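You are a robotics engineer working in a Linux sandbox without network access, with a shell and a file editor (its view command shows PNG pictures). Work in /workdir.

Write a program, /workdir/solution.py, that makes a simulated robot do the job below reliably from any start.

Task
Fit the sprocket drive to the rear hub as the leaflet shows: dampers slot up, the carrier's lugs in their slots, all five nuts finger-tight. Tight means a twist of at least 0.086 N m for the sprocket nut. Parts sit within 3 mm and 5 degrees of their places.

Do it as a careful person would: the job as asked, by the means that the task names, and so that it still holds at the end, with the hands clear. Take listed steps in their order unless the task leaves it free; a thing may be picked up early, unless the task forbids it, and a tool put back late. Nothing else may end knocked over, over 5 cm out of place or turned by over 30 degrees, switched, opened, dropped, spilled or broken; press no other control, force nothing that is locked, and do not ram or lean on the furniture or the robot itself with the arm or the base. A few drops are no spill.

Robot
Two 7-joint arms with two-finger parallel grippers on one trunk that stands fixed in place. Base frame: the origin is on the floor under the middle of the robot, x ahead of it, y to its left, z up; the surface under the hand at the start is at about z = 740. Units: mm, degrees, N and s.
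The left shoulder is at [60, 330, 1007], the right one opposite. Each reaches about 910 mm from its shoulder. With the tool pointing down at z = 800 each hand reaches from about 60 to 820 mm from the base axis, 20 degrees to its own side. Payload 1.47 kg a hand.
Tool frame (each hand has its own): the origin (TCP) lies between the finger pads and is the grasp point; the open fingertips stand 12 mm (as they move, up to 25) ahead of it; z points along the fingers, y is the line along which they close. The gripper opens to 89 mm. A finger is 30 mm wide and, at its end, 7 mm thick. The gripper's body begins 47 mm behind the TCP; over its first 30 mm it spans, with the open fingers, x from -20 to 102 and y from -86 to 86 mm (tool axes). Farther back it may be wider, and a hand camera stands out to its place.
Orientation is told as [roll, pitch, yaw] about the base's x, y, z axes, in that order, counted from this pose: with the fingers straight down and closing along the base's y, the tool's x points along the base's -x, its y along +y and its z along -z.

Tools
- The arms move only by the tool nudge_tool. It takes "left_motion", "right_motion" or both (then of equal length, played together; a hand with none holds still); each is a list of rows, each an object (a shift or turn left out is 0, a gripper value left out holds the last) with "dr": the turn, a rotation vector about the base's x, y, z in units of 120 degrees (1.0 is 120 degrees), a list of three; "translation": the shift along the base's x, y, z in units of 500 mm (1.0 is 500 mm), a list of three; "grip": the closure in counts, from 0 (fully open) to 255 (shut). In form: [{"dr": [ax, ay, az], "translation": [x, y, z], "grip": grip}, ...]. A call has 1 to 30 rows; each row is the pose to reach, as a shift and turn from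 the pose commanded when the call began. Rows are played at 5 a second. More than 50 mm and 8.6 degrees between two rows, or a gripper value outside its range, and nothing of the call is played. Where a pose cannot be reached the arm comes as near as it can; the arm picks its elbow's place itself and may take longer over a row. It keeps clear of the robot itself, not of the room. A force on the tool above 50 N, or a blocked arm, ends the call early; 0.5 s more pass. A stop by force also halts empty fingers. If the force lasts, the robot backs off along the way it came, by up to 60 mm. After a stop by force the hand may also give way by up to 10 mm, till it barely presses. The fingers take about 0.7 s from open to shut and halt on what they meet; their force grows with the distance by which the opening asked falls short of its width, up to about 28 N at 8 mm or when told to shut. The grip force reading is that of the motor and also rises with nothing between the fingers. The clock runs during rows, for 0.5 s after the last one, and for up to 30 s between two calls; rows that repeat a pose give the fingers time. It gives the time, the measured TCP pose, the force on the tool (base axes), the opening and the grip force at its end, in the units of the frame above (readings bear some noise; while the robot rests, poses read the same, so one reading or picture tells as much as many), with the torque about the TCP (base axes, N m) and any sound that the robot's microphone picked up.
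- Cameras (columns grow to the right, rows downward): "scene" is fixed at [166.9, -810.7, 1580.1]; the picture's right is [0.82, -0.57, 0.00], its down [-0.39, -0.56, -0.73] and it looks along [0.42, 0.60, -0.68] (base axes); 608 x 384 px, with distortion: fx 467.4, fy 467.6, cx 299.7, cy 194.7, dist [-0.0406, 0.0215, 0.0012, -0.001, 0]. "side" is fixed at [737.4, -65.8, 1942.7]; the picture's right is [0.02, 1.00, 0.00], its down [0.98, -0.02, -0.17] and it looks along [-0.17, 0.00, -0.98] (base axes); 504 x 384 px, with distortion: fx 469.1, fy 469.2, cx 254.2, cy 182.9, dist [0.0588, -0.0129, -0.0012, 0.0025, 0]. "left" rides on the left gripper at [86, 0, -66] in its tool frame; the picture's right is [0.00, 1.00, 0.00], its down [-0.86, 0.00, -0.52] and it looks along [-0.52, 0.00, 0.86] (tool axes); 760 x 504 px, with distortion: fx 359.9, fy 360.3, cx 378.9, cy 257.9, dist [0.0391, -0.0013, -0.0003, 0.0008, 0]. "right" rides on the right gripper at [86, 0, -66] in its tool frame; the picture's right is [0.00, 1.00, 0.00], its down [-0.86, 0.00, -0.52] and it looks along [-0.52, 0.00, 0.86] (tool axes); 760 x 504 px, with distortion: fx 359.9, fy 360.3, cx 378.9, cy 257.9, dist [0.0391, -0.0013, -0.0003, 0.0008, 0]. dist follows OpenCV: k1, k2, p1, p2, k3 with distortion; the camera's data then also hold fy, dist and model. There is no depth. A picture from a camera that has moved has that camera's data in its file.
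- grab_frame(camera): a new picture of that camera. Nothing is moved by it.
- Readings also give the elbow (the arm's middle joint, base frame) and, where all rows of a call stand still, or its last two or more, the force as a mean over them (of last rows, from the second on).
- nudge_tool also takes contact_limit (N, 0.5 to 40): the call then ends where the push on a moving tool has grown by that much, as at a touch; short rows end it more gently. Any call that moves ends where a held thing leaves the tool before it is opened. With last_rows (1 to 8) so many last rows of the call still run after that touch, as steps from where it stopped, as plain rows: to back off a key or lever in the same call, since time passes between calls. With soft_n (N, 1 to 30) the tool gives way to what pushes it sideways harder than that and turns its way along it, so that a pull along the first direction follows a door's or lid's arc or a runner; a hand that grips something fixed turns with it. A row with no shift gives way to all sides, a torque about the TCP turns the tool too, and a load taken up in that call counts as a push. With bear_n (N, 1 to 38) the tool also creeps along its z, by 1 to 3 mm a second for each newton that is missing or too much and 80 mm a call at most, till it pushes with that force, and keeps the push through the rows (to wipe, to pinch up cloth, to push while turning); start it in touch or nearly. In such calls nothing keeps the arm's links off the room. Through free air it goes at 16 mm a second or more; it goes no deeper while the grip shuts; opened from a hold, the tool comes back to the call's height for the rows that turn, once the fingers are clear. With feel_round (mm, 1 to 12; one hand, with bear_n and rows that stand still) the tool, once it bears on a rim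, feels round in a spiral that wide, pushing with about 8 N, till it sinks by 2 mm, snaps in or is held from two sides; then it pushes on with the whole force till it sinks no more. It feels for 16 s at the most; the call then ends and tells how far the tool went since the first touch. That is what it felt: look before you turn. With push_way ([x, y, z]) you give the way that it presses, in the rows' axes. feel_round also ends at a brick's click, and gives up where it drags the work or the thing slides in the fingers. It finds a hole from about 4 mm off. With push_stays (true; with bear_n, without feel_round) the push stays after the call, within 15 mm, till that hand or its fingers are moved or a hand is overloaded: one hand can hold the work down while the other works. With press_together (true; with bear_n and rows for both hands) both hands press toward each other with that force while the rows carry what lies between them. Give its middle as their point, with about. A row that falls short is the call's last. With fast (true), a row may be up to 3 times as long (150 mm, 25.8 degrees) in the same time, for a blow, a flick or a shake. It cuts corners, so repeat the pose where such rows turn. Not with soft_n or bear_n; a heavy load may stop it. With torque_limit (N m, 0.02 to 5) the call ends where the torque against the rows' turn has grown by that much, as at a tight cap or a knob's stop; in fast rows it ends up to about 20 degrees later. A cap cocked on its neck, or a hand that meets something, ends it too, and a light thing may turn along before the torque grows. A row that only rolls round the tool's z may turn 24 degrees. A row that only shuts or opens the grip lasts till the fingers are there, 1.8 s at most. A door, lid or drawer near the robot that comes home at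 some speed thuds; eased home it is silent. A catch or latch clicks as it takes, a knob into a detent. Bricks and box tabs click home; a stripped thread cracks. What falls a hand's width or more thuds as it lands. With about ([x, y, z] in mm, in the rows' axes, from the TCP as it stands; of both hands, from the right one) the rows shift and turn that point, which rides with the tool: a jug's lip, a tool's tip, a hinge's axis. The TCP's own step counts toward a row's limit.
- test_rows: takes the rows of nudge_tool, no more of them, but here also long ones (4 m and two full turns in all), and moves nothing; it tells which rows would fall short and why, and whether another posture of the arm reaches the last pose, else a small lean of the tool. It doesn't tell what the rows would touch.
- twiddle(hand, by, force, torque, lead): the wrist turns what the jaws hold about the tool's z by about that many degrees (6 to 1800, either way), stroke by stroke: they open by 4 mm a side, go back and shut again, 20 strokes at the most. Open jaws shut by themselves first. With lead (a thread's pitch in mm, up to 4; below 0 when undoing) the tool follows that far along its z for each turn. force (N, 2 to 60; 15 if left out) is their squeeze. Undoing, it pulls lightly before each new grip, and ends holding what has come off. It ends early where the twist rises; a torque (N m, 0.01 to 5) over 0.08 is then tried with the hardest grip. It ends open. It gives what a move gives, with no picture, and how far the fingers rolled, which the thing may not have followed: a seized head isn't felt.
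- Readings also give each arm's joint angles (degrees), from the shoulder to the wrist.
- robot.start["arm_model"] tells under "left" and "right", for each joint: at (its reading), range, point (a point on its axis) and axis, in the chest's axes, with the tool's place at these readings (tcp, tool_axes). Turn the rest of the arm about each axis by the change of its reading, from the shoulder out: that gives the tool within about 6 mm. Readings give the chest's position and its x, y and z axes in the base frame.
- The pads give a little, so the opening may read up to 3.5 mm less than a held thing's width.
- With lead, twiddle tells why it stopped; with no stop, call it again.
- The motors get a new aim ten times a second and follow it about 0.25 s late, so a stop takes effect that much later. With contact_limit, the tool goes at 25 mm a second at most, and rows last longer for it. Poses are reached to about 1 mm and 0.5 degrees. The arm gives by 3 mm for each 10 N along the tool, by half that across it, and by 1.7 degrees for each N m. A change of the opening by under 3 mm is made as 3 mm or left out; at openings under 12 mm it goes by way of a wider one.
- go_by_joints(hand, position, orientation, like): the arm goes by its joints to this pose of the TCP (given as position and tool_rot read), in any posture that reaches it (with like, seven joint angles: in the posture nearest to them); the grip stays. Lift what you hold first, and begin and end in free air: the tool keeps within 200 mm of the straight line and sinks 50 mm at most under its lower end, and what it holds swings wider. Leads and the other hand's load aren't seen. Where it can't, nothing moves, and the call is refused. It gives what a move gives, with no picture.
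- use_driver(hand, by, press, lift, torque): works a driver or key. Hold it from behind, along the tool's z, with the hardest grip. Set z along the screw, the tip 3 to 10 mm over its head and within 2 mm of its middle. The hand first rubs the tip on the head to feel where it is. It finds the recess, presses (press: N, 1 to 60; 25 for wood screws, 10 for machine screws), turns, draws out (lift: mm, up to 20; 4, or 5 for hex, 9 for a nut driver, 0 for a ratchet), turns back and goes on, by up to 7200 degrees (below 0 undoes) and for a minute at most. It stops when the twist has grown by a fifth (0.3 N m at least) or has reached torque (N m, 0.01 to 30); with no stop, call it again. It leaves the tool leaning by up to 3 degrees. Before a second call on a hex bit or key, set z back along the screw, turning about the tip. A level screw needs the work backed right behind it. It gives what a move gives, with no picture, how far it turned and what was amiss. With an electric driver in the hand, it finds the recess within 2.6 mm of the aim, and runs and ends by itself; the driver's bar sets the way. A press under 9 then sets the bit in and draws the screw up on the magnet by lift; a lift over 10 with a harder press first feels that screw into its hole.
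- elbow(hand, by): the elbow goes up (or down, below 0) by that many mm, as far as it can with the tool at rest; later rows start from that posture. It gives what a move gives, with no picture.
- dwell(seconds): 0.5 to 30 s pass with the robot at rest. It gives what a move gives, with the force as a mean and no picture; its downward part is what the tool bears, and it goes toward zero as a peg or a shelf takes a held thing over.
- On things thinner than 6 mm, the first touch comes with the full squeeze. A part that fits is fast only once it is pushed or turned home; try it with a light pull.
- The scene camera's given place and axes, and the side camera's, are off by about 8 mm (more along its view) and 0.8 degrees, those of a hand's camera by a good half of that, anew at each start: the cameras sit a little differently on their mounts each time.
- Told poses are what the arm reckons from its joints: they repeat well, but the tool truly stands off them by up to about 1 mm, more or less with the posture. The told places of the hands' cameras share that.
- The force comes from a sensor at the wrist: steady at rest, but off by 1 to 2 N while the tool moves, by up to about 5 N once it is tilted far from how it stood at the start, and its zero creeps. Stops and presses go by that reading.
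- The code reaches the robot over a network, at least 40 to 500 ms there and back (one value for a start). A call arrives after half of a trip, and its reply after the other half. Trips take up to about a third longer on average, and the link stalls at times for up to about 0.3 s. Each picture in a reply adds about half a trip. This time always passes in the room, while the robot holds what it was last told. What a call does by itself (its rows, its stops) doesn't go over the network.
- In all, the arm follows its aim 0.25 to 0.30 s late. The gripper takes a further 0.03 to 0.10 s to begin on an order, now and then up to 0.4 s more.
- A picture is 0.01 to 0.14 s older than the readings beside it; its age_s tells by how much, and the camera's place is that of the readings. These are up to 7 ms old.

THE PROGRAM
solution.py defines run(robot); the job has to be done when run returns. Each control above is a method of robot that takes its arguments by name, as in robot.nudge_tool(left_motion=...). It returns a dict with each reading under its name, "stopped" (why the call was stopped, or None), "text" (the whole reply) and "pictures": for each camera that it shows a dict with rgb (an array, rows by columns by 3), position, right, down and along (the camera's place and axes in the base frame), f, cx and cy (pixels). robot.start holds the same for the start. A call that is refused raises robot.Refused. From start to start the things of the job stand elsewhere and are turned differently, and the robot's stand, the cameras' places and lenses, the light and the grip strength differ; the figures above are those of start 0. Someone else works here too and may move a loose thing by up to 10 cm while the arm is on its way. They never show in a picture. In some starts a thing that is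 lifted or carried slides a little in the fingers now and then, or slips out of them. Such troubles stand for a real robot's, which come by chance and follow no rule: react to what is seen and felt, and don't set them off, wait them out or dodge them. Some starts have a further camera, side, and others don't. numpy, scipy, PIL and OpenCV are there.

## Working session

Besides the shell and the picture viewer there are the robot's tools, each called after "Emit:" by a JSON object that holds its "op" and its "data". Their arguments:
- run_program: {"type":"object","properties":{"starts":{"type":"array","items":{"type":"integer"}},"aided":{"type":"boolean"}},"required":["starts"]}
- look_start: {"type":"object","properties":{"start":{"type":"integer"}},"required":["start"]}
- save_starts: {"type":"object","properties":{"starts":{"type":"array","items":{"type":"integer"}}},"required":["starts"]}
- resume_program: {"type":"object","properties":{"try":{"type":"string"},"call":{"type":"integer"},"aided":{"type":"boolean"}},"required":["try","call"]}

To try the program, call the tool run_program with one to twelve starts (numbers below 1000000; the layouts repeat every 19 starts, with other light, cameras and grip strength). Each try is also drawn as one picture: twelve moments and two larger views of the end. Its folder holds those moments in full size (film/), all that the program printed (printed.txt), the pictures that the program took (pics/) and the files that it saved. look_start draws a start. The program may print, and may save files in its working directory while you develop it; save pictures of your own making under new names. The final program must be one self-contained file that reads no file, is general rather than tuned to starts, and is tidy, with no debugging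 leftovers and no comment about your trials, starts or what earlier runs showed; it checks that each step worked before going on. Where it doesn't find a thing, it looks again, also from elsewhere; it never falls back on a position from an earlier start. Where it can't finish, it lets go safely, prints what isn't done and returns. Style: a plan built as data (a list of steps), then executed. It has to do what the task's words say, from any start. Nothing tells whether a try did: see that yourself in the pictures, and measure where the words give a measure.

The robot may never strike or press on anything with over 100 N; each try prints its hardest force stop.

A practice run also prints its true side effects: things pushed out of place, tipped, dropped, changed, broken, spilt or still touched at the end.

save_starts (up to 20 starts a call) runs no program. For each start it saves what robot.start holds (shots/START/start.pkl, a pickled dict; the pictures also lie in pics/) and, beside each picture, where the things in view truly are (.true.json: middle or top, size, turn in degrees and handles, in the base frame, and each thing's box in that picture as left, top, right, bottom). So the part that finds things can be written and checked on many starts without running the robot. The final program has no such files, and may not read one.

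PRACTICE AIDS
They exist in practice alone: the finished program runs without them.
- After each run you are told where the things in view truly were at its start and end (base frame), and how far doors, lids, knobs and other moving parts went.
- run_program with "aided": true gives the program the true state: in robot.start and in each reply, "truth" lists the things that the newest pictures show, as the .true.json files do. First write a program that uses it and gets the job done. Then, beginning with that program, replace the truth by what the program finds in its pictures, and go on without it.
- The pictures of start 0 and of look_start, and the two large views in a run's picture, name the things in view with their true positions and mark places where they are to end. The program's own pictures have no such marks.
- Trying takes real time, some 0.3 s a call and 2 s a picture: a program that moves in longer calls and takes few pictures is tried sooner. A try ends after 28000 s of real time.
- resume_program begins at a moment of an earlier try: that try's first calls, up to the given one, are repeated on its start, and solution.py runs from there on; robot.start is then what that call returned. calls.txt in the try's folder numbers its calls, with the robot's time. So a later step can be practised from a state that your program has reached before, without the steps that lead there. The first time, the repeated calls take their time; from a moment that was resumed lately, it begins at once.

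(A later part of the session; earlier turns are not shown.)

```bash
cd /workdir && wc -l src/*.py && cat src/a_geometry.py src/b_shapes.py src/c_parts.py
```

```text
  109 src/a_geometry.py
   61 src/b_shapes.py
  157 src/c_parts.py
  209 src/d_views.py
  126 src/e_finding.py
  202 src/f_arms.py
  243 src/g_bench.py
  329 src/h_steps.py
   46 src/i_plan.py
 1482 total
import copy
import itertools
import math
from collections import namedtuple
from dataclasses import dataclass
from functools import cached_property, lru_cache

import cv2
import numpy as np
from scipy import ndimage
from scipy.spatial.transform import Rotation

HANDS = ("left", "right")
TABLE_Z = 740.0
UP = np.array([0.0, 0.0, 1.0])
ORIGIN = np.zeros(3)
FINGERS_DOWN = np.diag([-1.0, 1.0, -1.0])
FIFTHS = 72.0 * np.arange(5)

POCKET_RADIUS = 47.5
STUD_RADIUS = 55.0
DAMPER_SEAT, CARRIER_SEAT = -21.7, -15.8                    # undersides, from the hub's rim
SPROCKET_SEAT, NUT_SEAT, CARRIER_TOP = 23.8, 30.8, 40.8     # from the ends of the carrier's lugs
THREAD_PITCH = 1.5
NUT_TORQUE = 0.14


# ---------------------------------------------------------------- poses (4 x 4)

def turn(vector):
    return Rotation.from_rotvec(np.asarray(vector, float), degrees=True).as_matrix()


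def turn_between(a, b):
    """The rotation vector, in degrees, that takes pose a's axes to pose b's."""
    return Rotation.from_matrix(b[:3, :3] @ a[:3, :3].T).as_rotvec(degrees=True)


def offset(a, b):
    """The shift and the turn from pose a to pose b."""
    return np.r_[b[:3, 3] - a[:3, 3], turn_between(a, b)]


def pose(at=(0, 0, 0), yaw=0.0, axes=None):
    result = np.eye(4)
    c, s = math.cos(math.radians(yaw)), math.sin(math.radians(yaw))
    result[:3, :3] = [[c, -s, 0], [s, c, 0], [0, 0, 1]] if axes is None else axes
    result[:3, 3] = at
    return result


def inverse(frame):
    return pose(-frame[:3, 3] @ frame[:3, :3], axes=frame[:3, :3].T)


def apply(frame, points):
    return np.asarray(points, float) @ frame[:3, :3].T + frame[:3, 3]


def moved(frame, shift=(0, 0, 0), rotation=None):
    """The pose shifted, and turned about its own origin, in the outer axes."""
    axes = frame[:3, :3] if rotation is None else turn(rotation) @ frame[:3, :3]
    return pose(frame[:3, 3] + shift, axes=axes)


def raised(frame, height):
    return moved(frame, height * UP)


def at_height(frame, z):
    return raised(frame, z - frame[2, 3])


def hand_pose(at, yaw, lean=(0, 0, 0)):
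    return pose(at, axes=turn(lean) @ turn(yaw * UP) @ FINGERS_DOWN)


def yaw_and_lean(tool):
    axis = np.cross(UP, -tool[:3, 2])
    lean = axis / max(length(axis), 1e-9) * math.degrees(math.atan2(length(axis), -tool[2, 2]))
    return yaw_of(turn(-lean) @ tool[:3, :3] @ FINGERS_DOWN), lean


def yaw_of(frame):
    return math.degrees(math.atan2(frame[1, 0], frame[0, 0]))


def tilt_of(frame):
    return math.degrees(math.acos(np.clip(frame[2, 2], -1, 1)))


def wrap(angle, period=360.0):
    return (angle + period / 2) % period - period / 2


def polar(radius, angle, z=0.0):
    a = np.radians(angle)
    return np.stack(np.broadcast_arrays(radius * np.cos(a), radius * np.sin(a), z), -1).astype(float)


def length(vector):
    return float(np.linalg.norm(vector))


def apart(a, b):
    """The level distance between two poses."""
    return length(a[:2, 3] - b[:2, 3])


# ---------------------------------------------------------------- shapes of the parts

def arc(radius, z, start=0.0, end=360.0, centre=(0, 0, 0), spacing=2.5):
    count = max(2, round(math.radians(end - start) * radius / spacing))
    angles = start + (end - start) * (np.arange(count) + 0.5) / count
    return np.hstack([polar(radius, angles, z) + centre, polar(1.0, angles + 90)])


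def line(a, b, spacing=2.0):
    a, b = np.asarray(a, float), np.asarray(b, float)
    count = max(2, round(length(b - a) / spacing))
    points = a + np.outer((np.arange(count) + 0.5) / count, b - a)
    return np.hstack([points, np.tile((b - a) / length(b - a), (count, 1))])


def repeated(curve, angles):
    return np.vstack([(curve.reshape(-1, 3) @ turn(a * UP).T).reshape(-1, 6) for a in angles])


def folded(points, period, phase=0.0):
    """Radius, and the coordinates in the nearest of the sectors that repeat round z."""
    radius = np.hypot(points[..., 0], points[..., 1])
    angle = np.radians(wrap(np.degrees(np.arctan2(points[..., 1], points[..., 0])) - phase, period))
    return radius, radius * np.cos(angle), np.abs(radius * np.sin(angle)), points[..., 2]


class Shape:
    """A part's edges (points with tangents), its upright cylinders and its solid."""

    STEPS = np.r_[1.2, 2.0, np.arange(3.0, 30, 2.0), np.arange(30.0, 150, 5.0)]

    def __init__(self, curves, posts, solid):
        self.curves, self.posts, self.solid = curves, posts, solid
        self.points = np.vstack([ORIGIN, np.vstack(curves)[::2, :3]])
        self.extent = np.linalg.norm(self.points, axis=1).max() + 20

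    def edges(self, eye):
        """All edges, with the cylinders' outlines as they appear from the eye."""
        curves = list(self.curves)
        for centre, radius, low, high in self.posts:
            way = (eye - centre)[:2]
            heading = math.degrees(math.atan2(way[1], way[0]))
            spread = math.degrees(math.acos(min(1.0, radius / max(length(way), 1e-6))))
            for side in (-spread, spread):
                foot = centre + polar(radius, heading + side)
                curves.append(line(foot + low * UP, foot + high * UP))
        return np.vstack(curves)

    def hides(self, points, eye):
        """Which of the points lie behind the solid."""
        rays = eye - points
        rays /= np.linalg.norm(rays, axis=1, keepdims=True)
        nearest = -np.sum(points * rays, axis=1)
        chord = self.extent ** 2 - np.sum(points ** 2, axis=1) + nearest ** 2
        hidden = chord > 0
        if hidden.any():
            steps = np.maximum(0, nearest[hidden] - np.sqrt(chord[hidden]))[:, None] + self.STEPS
            hidden[hidden] = self.solid(points[hidden, None] + steps[..., None] * rays[hidden, None]).any(axis=1)
        return hidden


def mirrored(*curves):
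    return [np.vstack([curve, curve * [1, -1, 1, 1, -1, 1]]) for curve in curves]


def tip_length(opening):
    """How far the fingertips stand ahead of the TCP; they swing on 55 mm links."""
    return math.sqrt(55.0 ** 2 - (opening / 2 - 9.5) ** 2) - 30.4


@lru_cache
def finger_shape(opening, margin=-1.0):
    """Both fingers in the tool's frame, their solid grown by the margin."""
    y, z = opening / 2, tip_length(opening) - 1.5

    def solid(p):
        out, back = np.abs(p[..., 1]) - y, z - p[..., 2]
        thickness = np.where(back > 12.7 - margin, 13 + np.maximum(0, back - 30), 7.6)
        return (np.abs(p[..., 0]) < 15 + margin) & (out > -margin) & (back > -margin) & (out < thickness + margin)

    return Shape(mirrored(line([15.3, y + 1, z], [15.3, y + 6.6, z], 1),
                          line([15.3, y + 7.6, z - 1], [15.3, y + 7.6, z - 10.7]),
                          line([15.3, y + 8.6, z - 12.7], [15.3, y + 11.9, z - 12.7], 1),
                          line([15.3, y + 12.9, z - 13.7], [15.3, y + 12.9, z - 30]),
                          line([12, y, z], [-12, y, z]),
                          line([-14, y, z - 2], [-14, y, z - 25])), [], solid)


def hub_shape():
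    """The origin lies on the axle, level with the rim; x runs along a rib."""
    def solid(p):
        r, _, y, z = folded(p, 72)
        walls = (r < 29) | ((r > 66.3) & (r < 71.7)) | ((y < 2.3) & (r < 70))
        return z < np.select([r < 8.1, walls, r < 70, r < 87], [45.7, -1.8, -24, -27.3], -np.inf)

    rib = mirrored(line([32, 1.5, -0.3], [64, 1.5, -0.3], 3), line([32, 3.1, -2], [64, 3.1, -2], 3))
    ribs = repeated(np.vstack(rib), FIFTHS)
    return Shape([arc(71.7, 0), arc(66.1, 0), arc(29, -0.3), ribs, arc(87.9, -26.1), arc(5.5, 48.1, spacing=1.5)],
                 [(ORIGIN, 8.3, 5, 40)], solid)


def damper_shape():
    """The origin lies under the slot's middle; x runs along the slot, to the round side."""
    axle = np.array([-POCKET_RADIUS, 0, 0])

    def solid(p):
        x, y, z = p[..., 0] + POCKET_RADIUS, np.abs(p[..., 1]), p[..., 2]
        wedges = (x > 30.8) & (y > 6.2) & (x * x + y * y < 62.6 ** 2) & (y < 0.735 * x - 5.2) & (z < 20.1)
        return (z > 0.3) & (wedges | ((np.abs(x - 48) < 9.7) & (y < 7) & (z < 3.7)))

    curves = [line([x, 0, z], [x, 5, z], 0.7) for x in (-9.5, 10.5) for z in (0, 4)]     # the web under the slot
    curves += [line([-17, 5.9, 0], [-9.5, 5.9, 0]), line([10.5, 5.9, 0], [15.1, 5.9, 0]),
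               line([-17, 5.9, 20.4], [15.1, 5.9, 20.4])]
    for z, grown in ((0, 0.3), (20.4, 0)):
        corners = axle + [polar(62.9 + grown, 5.4, z), [30.5 - grown, 5.9, z],
                          [30.5 - grown, 17.6 + grown / 2, z], polar(62.9 + grown, 32.8 + grown, z)]
        curves += [line(*corners[1:3]), line(*corners[2:]), arc(62.9 + grown, z, 5.4, 32.8, axle, 2)]
    return Shape(mirrored(*curves, *[line(corner - 2 * UP, corner - 19 * UP) for corner in corners]), [], solid)


def carrier_shape():
    """The origin lies on the axis, level with the lugs' ends; x points to a lug, between two studs."""
    def solid(p):
        r, x, y, z = folded(p, 72, 36)
        return z < np.select([r < 8.8, r < 24.7, np.hypot(x - STUD_RADIUS, y) < 4.6, r < 70.5],
                             [0, 40.8 - np.maximum(0, r - 22), 39.3, 22.9], -np.inf)

    studs = polar(STUD_RADIUS, FIFTHS + 36)
    return Shape([arc(70.8, 23.3), arc(17.9, 41.2, spacing=1.5), arc(8.8, 41.2, spacing=1.5),
                  np.vstack([arc(3.9, 40.7, centre=stud, spacing=1.5) for stud in studs])],
                 [(stud, 4.9, 25.3, 38.7) for stud in studs] + [(ORIGIN, 24.9, 25.3, 37)], solid)


def sprocket_shape():
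    """The origin lies in the middle of the underside; x points through a window."""
    def solid(p):
        r, _, y, z = folded(p, 72, 36)
        return (z > 0) & (z < 6.6) & (r > 25.7) & (r < 99) & ~((r > 61.6) & (r < 85.9) & (y > 16.5))

    fifth = np.vstack([arc(61.9, 7, 15.7, 56.3), arc(85.6, 7, 11.3, 60.7),
                       *mirrored(line(polar(61.9, 15.7, 7), polar(85.6, 11.3, 7))),
                       arc(5.2, 7, centre=(STUD_RADIUS, 0, 0), spacing=1.5)])
    tooth = mirrored(line(polar(97, 2.9, 7), polar(103, 1.0, 7), 4))[0]
    return Shape([arc(25.4, 7), repeated(fifth, FIFTHS + 36), repeated(tooth, np.arange(4.5, 360, 9))], [], solid)


def nut_shape():
    """The origin lies in the middle of the flange's underside; x points to a flat."""
    def solid(p):
        r, x, _, z = folded(p, 60)
        return (r > 5.7) & (z > 0.2) & (((x < 8.2) & (z < 9.9)) | ((r < 10.6) & (z < 0.9)))

    corners = repeated(line([9.8, 0, 3], [9.8, 0, 9.5], 0.8), np.arange(30, 360, 60))
    flats = repeated(line(polar(9.9, 0, 10.2), polar(9.9, 60, 10.2), 1.5), np.arange(30, 360, 60))
    return Shape([arc(10.9, 0.5, spacing=1), *(arc(5.4, z, spacing=1) for z in (0, 10.6)), flats, corners], [], solid)


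def collar_shape():
    def solid(p):
        r, z = np.hypot(p[..., 0], p[..., 1]), p[..., 2]
        return (r > 9.1) & (r < 13.7) & (z > 0.3) & (z < 15.7)

    return Shape([arc(r, z, spacing=1.5) for r in (14, 8.8) for z in (0, 16)], [(ORIGIN, 14, 1, 15)], solid)


Grasp = namedtuple("Grasp", "tool width opening cost")      # tool: its pose in the part's frame
Pinch = namedtuple("Pinch", "yaws x width opening")         # opposite sides of a part, on which pads can bear


def grasps(yaws, tips, width, opening, radius=0.0, places=(0,), cost=0.0):
    """Grasps from above, with the fingertips at that height on the part."""
    return [Grasp(pose(yaw=place) @ hand_pose([radius, 0, tips + tip_length(width)], yaw), width, opening, cost)
            for place in places for yaw in yaws]


@dataclass(eq=False)
class Kind:
    name: str
    shape: Shape
    radius: float
    face: float             # the height of its widest face
    period: float = 72.0    # the turn after which it looks the same
    rest: float = 0.0       # how far over the table it lies
    count: int = 1
    least_fit: float = 0.57
    tilts: tuple = (0,)     # the turns about its y in which it can come to rest, the handier first
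    grasps: list = ()       # those by which it can be mounted
    pinches: list = ()      # for getting it out of a tight place, or turning it over

    @property
    def big(self):
        return self.radius > 50

    @property
    def round(self):
        return self.period <= 60

    def tipped(self, tilt):
        """Its pose when it stands over the origin, turned about its y."""
        frame = pose(axes=turn([0, tilt, 0]))
        x, _, z = apply(frame, self.shape.points).T
        return moved(frame, [-x.mean(), 0, -z.min()]) if tilt else frame


HUB = Kind("hub", hub_shape(), radius=94, face=-28, rest=114.7)
DAMPER = Kind("damper", damper_shape(), radius=35, face=18, period=360, count=5, least_fit=0.4, tilts=(0, -90, 90, 180),
              grasps=grasps((90, -90), 15, 31.7, 48, radius=-0.8),
              pinches=[Pinch((90, -90), -0.8, 31.7, 44), Pinch((0, 180), 5.4, 67, 82)])
CARRIER = Kind("carrier", carrier_shape(), radius=71, face=22, grasps=grasps(range(0, 360, 36), 26, 50, 64))
SPROCKET = Kind("sprocket", sprocket_shape(), radius=104, face=6, rest=18,
                grasps=[*grasps((90, -90), -1.9, 37.2, 51, radius=40.8, places=FIFTHS),
                        *grasps((90, -90), 1.6, 37.2, 51, radius=40.8, places=FIFTHS, cost=20)])
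NUT = Kind("nut", nut_shape(), radius=11, face=7, period=60, count=5, tilts=(0, 105, 180),
           grasps=grasps(range(30, 360, 60), 2.5, 19.6, 32), pinches=[Pinch(range(0, 360, 15), 0, 19.6, 30)])
COLLAR = Kind("collar", collar_shape(), radius=14, face=13, period=1, tilts=(0, 90),
              grasps=grasps(range(0, 360, 15), 4, 28, 40), pinches=[Pinch(range(0, 360, 15), 0, 28, 38)])
LOOSE_KINDS = (SPROCKET, CARRIER, DAMPER, NUT, COLLAR)
```

```bash
cd /workdir && cat src/d_views.py src/e_finding.py
```

```text
# ---------------------------------------------------------------- pictures

class View:
    """A hand camera's picture; mount is the camera's pose on the tool, shared by the hand's views."""

    def __init__(self, picture, mount, tool, opening):
        self.mount, self.tool, self.opening = mount, tool, opening
        self.focal = np.array([picture["f"], picture.get("fy", picture["f"])], float)
        self.middle = np.array([picture["cx"], picture["cy"]], float)
        self.dist = np.array(picture.get("dist", np.zeros(5)), float)
        self.smooth = cv2.GaussianBlur(np.asarray(picture["rgb"], np.float32), (0, 0), 0.7)
        self.grain = float(np.median(np.linalg.norm(cv2.Sobel(self.smooth, -1, 1, 0), axis=2))) / 8

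    @property
    def camera(self):
        return self.tool @ self.mount

    def screens(self, shape):
        """What of the hand itself may hide the shape."""
        return [] if shape is finger_shape(self.opening) else [(finger_shape(self.opening, 2.0), self.tool)]

    def in_hand(self):
        """The same view with the tool's frame in place of the base's."""
        view = copy.copy(self)
        view.tool = pose()
        return view

    def project(self, points):
        local = apply(inverse(self.camera), points)
        depth = np.maximum(local[..., 2], 1.0)
        x, y = np.clip(local[..., 0] / depth, -2, 2), np.clip(local[..., 1] / depth, -2, 2)
        k1, k2, p1, p2, k3 = self.dist
        r2 = np.minimum(x * x + y * y, 2.2)
        gain = 1 + r2 * (k1 + r2 * (k2 + r2 * k3))
        bent = np.stack([x * gain + 2 * p1 * x * y + p2 * (r2 + 2 * x * x),
                         y * gain + 2 * p2 * x * y + p1 * (r2 + 2 * y * y)], -1)
        return bent * self.focal + self.middle

    def shows(self, pixels):
        return ((pixels > 4) & (pixels < np.array(self.smooth.shape[1::-1]) - 5)).all(axis=-1)

    def clarity(self, slope, brightness):
        """From 0 to 1, how far an edge of that slope stands out from the picture's grain."""
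        contrast = slope / (2.2 * self.grain + 0.03 * brightness)
        return contrast ** 2 / (1 + contrast ** 2)

    @cached_property
    def edge_maps(self):
        """For each of eight directions of the normal, how near each pixel lies to a clear edge."""
        right, down = (cv2.Sobel(self.smooth, -1, *order) / 8 for order in ((1, 0), (0, 1)))
        normals = polar(1.0, 22.5 * np.arange(8))[:, :2].tolist()
        slopes = [np.sqrt(cv2.transform((x * right + y * down) ** 2, np.ones((1, 3)))) for x, y in normals]
        brightness, maps = self.smooth.mean(axis=2), []
        for k, (x, y) in enumerate(normals):
            across = cv2.line(np.zeros((3, 3), np.uint8), (1 - round(x), 1 - round(y)), (1 + round(x), 1 + round(y)), 1)
            crest = (slopes[k] >= cv2.dilate(slopes[k], across)) & (slopes[k] > 2 * slopes[k - 4])
            strength = crest * self.clarity(slopes[k], brightness)
            spread = [share * cv2.dilate(strength, cv2.getStructuringElement(cv2.MORPH_ELLIPSE, (size, size)))
                      for size, share in ((1, 255), (3, 220), (5, 130), (7, 50))]
            maps.append(np.pad(np.max(spread, axis=0)[1:-1, 1:-1].astype(np.uint8), 1))
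        return np.array(maps)

    @cached_property
    def table_likeness(self):
        """For each pixel, from 0 to 1, how much it has the green of the table, in light or shade."""
        red, green, blue = np.log(self.smooth + 10).transpose(2, 0, 1)
        excess = np.minimum(green - 0.55 * red - 0.45 * blue, green - red)
        usual = np.median(np.r_[excess[excess > 0.09], 0.17])
        return np.clip(1 + (excess - usual + 0.03) / 0.08, 0, 1).astype(np.float32)


def sample(image, pixels):
    grid = np.asarray(pixels, np.float32)
    flat = grid.reshape(-1, grid.shape[-2], 2)
    values = cv2.remap(image, flat, None, cv2.INTER_LINEAR)
    return values.reshape(grid.shape[:-1] + image.shape[2:])


Edges = namedtuple("Edges", "points pixels normals index")


def visible_edges(view, shape, frame, others=()):
    """The shape's edge points that the view shows; others are (shape, pose) that may hide them."""
    eye = view.camera[:3, 3]
    edges = shape.edges(apply(inverse(frame), eye))
    points = apply(frame, edges[:, :3])
    pixels = view.project(points)
    along = view.project(points + 0.5 * edges[:, 3:] @ frame[:3, :3].T) - pixels
    size = np.linalg.norm(along, axis=1)
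    keep = view.shows(pixels) & (size > 0.2 * np.median(size))
    for cover, place in [(shape, frame), *view.screens(shape), *others]:
        back = inverse(place)
        keep[keep] = ~cover.hides(apply(back, points[keep]), apply(back, eye))
    normals = along[keep][:, ::-1] * [1, -1] / size[keep, None]
    return Edges(points[keep], pixels[keep], normals, np.flatnonzero(keep))


def find_edges(view, edges, reach):
    """For each edge point, the offset along its normal to the picture's edge, and its strength."""
    steps = np.arange(-reach - 1, reach + 1.01, 0.5)
    across = edges.pixels[:, None] + steps[:, None] * edges.normals[:, None]
    beside = edges.normals[:, None, ::-1] * [1, -1]
    profile = sum(sample(view.smooth, across + k * beside) for k in (-1.2, 0, 1.2)) / 3
    slope = np.linalg.norm(profile[:, 2:] - profile[:, :-2], axis=2)
    before, here, after = slope[:, :-2], slope[:, 1:-1], slope[:, 2:]
    strength = view.clarity(here, profile[:, 2:-2].mean(axis=2)) * ((here >= before) & (here > after))
    best = np.argmax(strength * np.exp(-0.7 * (steps[2:-2] / reach) ** 2), axis=1)
    pick = (np.arange(len(best)), best)
    bend = np.minimum(before[pick] - 2 * here[pick] + after[pick], -1e-6)
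    fraction = np.clip(0.5 * (before[pick] - after[pick]) / bend, -0.5, 0.5)
    return steps[2:-2][best] + 0.5 * fraction, strength[pick]


def pixel_gradients(view, edges):
    """Pixels along each edge's normal for a millimetre along each base axis."""
    shifted = view.project(edges.points[:, None] + 0.2 * np.eye(3)) - edges.pixels[:, None]
    return np.einsum("nij,nj->ni", shifted, edges.normals) / 0.2


def grid(*spans):
    """All combinations of offsets; each span is (half width, step)."""
    axes = [np.arange(-half, half + step / 2, step) for half, step in spans]
    return np.stack(np.meshgrid(*axes, indexing="ij"), -1).reshape(-1, len(spans))


def match(shape, frame, views, shifts, others):
    """For each shift of the pose, roughly how well the shape's edges lie on those of the pictures."""
    total, count = np.zeros(len(shifts)), 20
    for view in views:
        edges = visible_edges(view, shape, frame, others)
        slopes = view.project(edges.points + np.eye(3)[:, None]) - edges.pixels
        columns, rows = (np.clip(edges.pixels[:, k] + 0.5 + shifts @ slopes[..., k], 0, size - 1).astype(int)
                         for k, size in enumerate(view.smooth.shape[1::-1]))
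        direction = np.round(np.degrees(np.arctan2(edges.normals[:, 1], edges.normals[:, 0])) / 22.5).astype(int) % 8
        total += view.edge_maps[direction, rows, columns].sum(axis=1)
        count += len(direction)
    return total / count


def edge_equations(view, shape, frame, others, reach):
    """Rows for the part's six freedoms, the camera's six, the edge's offset and its strength."""
    edges = visible_edges(view, shape, frame, others)
    if len(edges.index) < 3:
        return np.zeros((0, 14))
    slopes, camera = pixel_gradients(view, edges), view.camera
    return np.column_stack([slopes, np.radians(np.cross(edges.points - frame[:3, 3], slopes)),
                            -slopes @ camera[:3, :3],
                            -np.radians(np.cross(edges.points - camera[:3, 3], slopes)) @ camera[:3, :3],
                            *find_edges(view, edges, reach)])


def solve_edges(matrix, offsets, strength, spread, expected, reach):
    """Least squares that discounts stray edges; also gives the share of edges that then fit."""
    prior = 1 / (np.asarray(spread, float) + 1e-4) ** 2
    change = np.zeros(len(prior))
    for _ in range(8):
        weights = strength / (1 + ((offsets - matrix @ change) / max(0.7, reach / 3)) ** 2) ** 2
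        change = np.linalg.solve(matrix.T @ (matrix * weights[:, None]) + np.diag(prior),
                                 matrix.T @ (weights * offsets) + prior * expected)
    return change, float(np.sum(strength * (np.abs(offsets - matrix @ change) < 1.2)) / max(len(offsets), 30))


def refine(shape, frame, views, spread, others):
    """The pose that lays the shape's edges on the pictures' and its fit; spread says how free it is."""
    guess = frame
    for reach in (6, 5, 4, 3, 2.5, 2.5):
        rows = np.vstack([edge_equations(view, shape, frame, others, reach) for view in views])
        change, fit = solve_edges(rows[:, :6], rows[:, 12], rows[:, 13], spread, offset(frame, guess), reach)
        frame = moved(frame, change[:3], change[3:])
    return frame, fit


def search(shape, guesses, views, shifts, others=()):
    """A few unlike poses, each one of the guesses shifted, that match the pictures best."""
    scores, starts = np.array([match(shape, guess, views, shifts, others) for guess in guesses]), []
    while len(starts) < 5 and scores.max() >= 0:
        i, j = np.unravel_index(scores.argmax(), scores.shape)
        starts.append(moved(guesses[i], shifts[j]))
        alike = [np.sum(guess[:3, :3] * guesses[i][:3, :3]) > 2.9 for guess in guesses]
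        scores[np.ix_(alike, np.linalg.norm(shifts - shifts[j], axis=1) < 3.5)] = -1
    return starts


def best_fit(shape, starts, views, spread, others=()):
    return max((refine(shape, start, views, spread, others) for start in starts), key=lambda result: result[1])


def mount_roughly(views):
    """Shifts the camera's mount till the fingers stand where the pictures show them."""
    mount, shape, views = views[0].mount, finger_shape(views[0].opening), [view.in_hand() for view in views]
    starts = search(shape, [pose()], views, grid((8, 1), (8, 1), (15, 1.5)) @ mount[:3, :3].T)
    mount[:] = inverse(best_fit(shape, starts, views, (3, 3, 3, 0, 0, 0))[0]) @ mount


def mount_exactly(views, hub):
    """Fits the camera's mount and the hub's pose together; gives that pose and its fit."""
    mount = views[0].mount
    for reach in (9, 7, 6, 5, 4, 3, 2.5, 2, 2):
        on_hub = np.vstack([edge_equations(view, HUB.shape, hub, [], reach) for view in views])
        on_hand = np.vstack([edge_equations(view, finger_shape(view.opening), view.tool, [], reach) for view in views])
        on_hand[:, :6] = 0
        rows = np.vstack([on_hub[::2], on_hand])
        spread = (5, 5, 3, 0, 0, 3, 3, 3, 3, 0.3, 0.3, 0.3)
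        change, fit = solve_edges(rows[:, :12], rows[:, 12], rows[:, 13], spread, 0.0, reach)
        hub = moved(hub, change[:3], change[3:6])
        mount[:] = mount @ pose(change[6:9], axes=turn(change[9:]))
    return hub, fit



# ---------------------------------------------------------------- finding things

CELL = 2.0
CELLS = grid((400, CELL), (900, CELL)).reshape(401, 901, 2) + [580.0, 0.0]
LYING, ASKEW = (4, 4, 0, 0, 0, 15), (4, 4, 6, 15, 15, 15)

# A place to look at, how likely it is, how far off a part may be, and its poses there but for the yaw.
Clue = namedtuple("Clue", "spot score span rests")


@dataclass(eq=False)
class Part:
    kind: Kind
    frame: np.ndarray
    fit: float = 1.0
    score: float = 1.0

    @property
    def cover(self):
        return self.kind.shape, self.frame

    @property
    def outline(self):
        return apply(self.frame, self.kind.shape.points)

    @property
    def certainty(self):
        """Above 0 where the pictures do show the part; a weak clue calls for a better fit."""
        return self.fit - self.kind.least_fit - (0 if self.kind.big else max(0.0, 0.8 - self.score))

    @property
    def clue(self):
        return Clue(pose(self.frame[:3, 3]), self.score, 9, [pose(axes=self.frame[:3, :3])])


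def from_above(view, height):
    """The block of cells under the camera, and how like the table they look at that height over it."""
    eye = view.camera[:3, 3] - (TABLE_Z + height) * UP
    block = np.ix_(np.abs(CELLS[:, 0, 0] - eye[0]) < 1.2 * eye[2], np.abs(CELLS[0, :, 1] - eye[1]) < 1.2 * eye[2])
    return block, sample(view.table_likeness, view.project(np.insert(CELLS[block], 2, TABLE_Z + height, axis=2)))


def bare_table(views):
    """The cells where some view shows nothing but the table."""
    bare = np.zeros(CELLS.shape[:2], bool)
    for view in views:
        block, likeness = from_above(view, 0)
        bare[block] |= ndimage.binary_opening(cv2.blur(likeness, (3, 3)) > 0.6, iterations=3)
    return bare


@lru_cache
def template(kind, yaw):
    """Weights that reward a blob of the kind's outline with bare table round it."""
    half = CELL * math.ceil((kind.radius + 14) / CELL)
    cells = grid((half, CELL), (half, CELL))
    inside = kind.shape.solid(np.insert(cells, 2, kind.face, axis=1) @ turn(yaw * UP))
    inside = inside.reshape(round(math.sqrt(len(cells))), -1)
    band = np.abs(CELL * ndimage.distance_transform_edt(~ndimage.binary_fill_holes(inside)) - 8) <= 4
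    return (band / band.sum() - inside / inside.sum()).astype(np.float32)


def blobs(views, kind, dropped=False):
    """Clues to parts of this kind: the places where a view shows something of its size on the table."""
    rests = [kind.tipped(tilt) for tilt in kind.tilts] if dropped else [pose()]
    rests += [pose(-kind.rest * UP)] if dropped and kind.rest else []
    yaws, clues = range(0, 180, 15) if kind is DAMPER else [0], []
    least, span = (0.3, 24) if kind.big else (0.5, 15)
    for view in views:
        block, likeness = from_above(view, kind.rest + kind.face)
        best = np.max([cv2.filter2D(likeness, -1, template(kind, yaw)) for yaw in yaws], axis=0)
        peaks = (best == ndimage.maximum_filter(best, round(kind.radius))) & (best > least)
        for cell, score in zip(CELLS[block][peaks], best[peaks]):
            spot = pose([*cell, TABLE_Z + kind.rest])
            if exposure(view, Part(kind, spot), []):
                clues.append(Clue(spot, score, span, rests))
    return sorted(clues, key=lambda clue: -clue.score)


def exposure(view, part, others):
    """How steeply the view looks down on the part, from 0 to 1; 0 if it shows too little of it."""
    eye, middle = view.camera[:3, 3], apply(part.frame, part.kind.face * UP)
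    points = middle + polar(0.8 * part.kind.radius, np.arange(0, 360, 45))
    seen = view.shows(view.project(points))
    for shape, frame in [*view.screens(part.kind.shape), *(other.cover for other in others)]:
        back = inverse(frame)
        seen[seen] = ~shape.hides(apply(back, points[seen]), apply(back, eye))
    steepness = (eye - middle)[2] / length(eye - middle)
    return steepness * seen.mean() if seen.mean() > 0.6 and steepness > 0.7 else 0.0


def examine(kind, clue, views, others, dropped):
    """The part that best fits near the clue, in the views that show that place best."""
    probe = Part(kind, raised(clue.spot, max(rest[2, 3] for rest in clue.rests)))
    order = sorted(((exposure(view, probe, others), i) for i, view in enumerate(views)), reverse=True)
    views, covers = [views[i] for steepness, i in order[:3] if steepness > 0], [other.cover for other in others]
    if not views:
        return None
    guesses = [clue.spot @ pose(yaw=yaw) @ rest for rest in clue.rests
               for yaw in np.arange(0, kind.period if abs(rest[2, 2]) > 0.999 else 360, min(15, 300 / kind.radius))]
    starts = search(kind.shape, guesses, views, grid((clue.span, 1.5), (clue.span, 1.5), (0, 1)), covers)
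    frame, fit = best_fit(kind.shape, starts, views, LYING, covers)
    if dropped and len(views) > 1:
        askew = best_fit(kind.shape, starts, views, ASKEW, covers)
        askew = best_fit(kind.shape, askew[:1], views, ASKEW, covers)
        frame, fit = askew if askew[1] > fit + 0.08 else (frame, fit)
    return Part(kind, frame, fit, clue.score)


def find(kind, clues, views, others, wanted, dropped=False):
    """Up to so many parts of this kind, the surest first; others are parts that stand about."""
    tried, found = [], []
    for clue in clues:
        if all(length(offset(clue.spot, earlier)[:3]) > 0.4 * kind.radius for earlier in tried):
            part = examine(kind, clue, views, others, dropped)
            if part:
                tried.append(clue.spot)
                twins = [other for other in found if apart(part.frame, other.frame) < 10 + kind.radius / 2]
                if (part.certainty > max([0] + [twin.certainty for twin in twins])
                        and all(apart(part.frame, other.frame) > 18 for other in others if not other.kind.big)):
                    found = [other for other in found if other not in twins] + [part]
        if len(tried) >= 25 or sum(part.certainty > 0.15 for part in found) >= wanted:
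            break
    return sorted(found, key=lambda part: -part.certainty)[:wanted]
```

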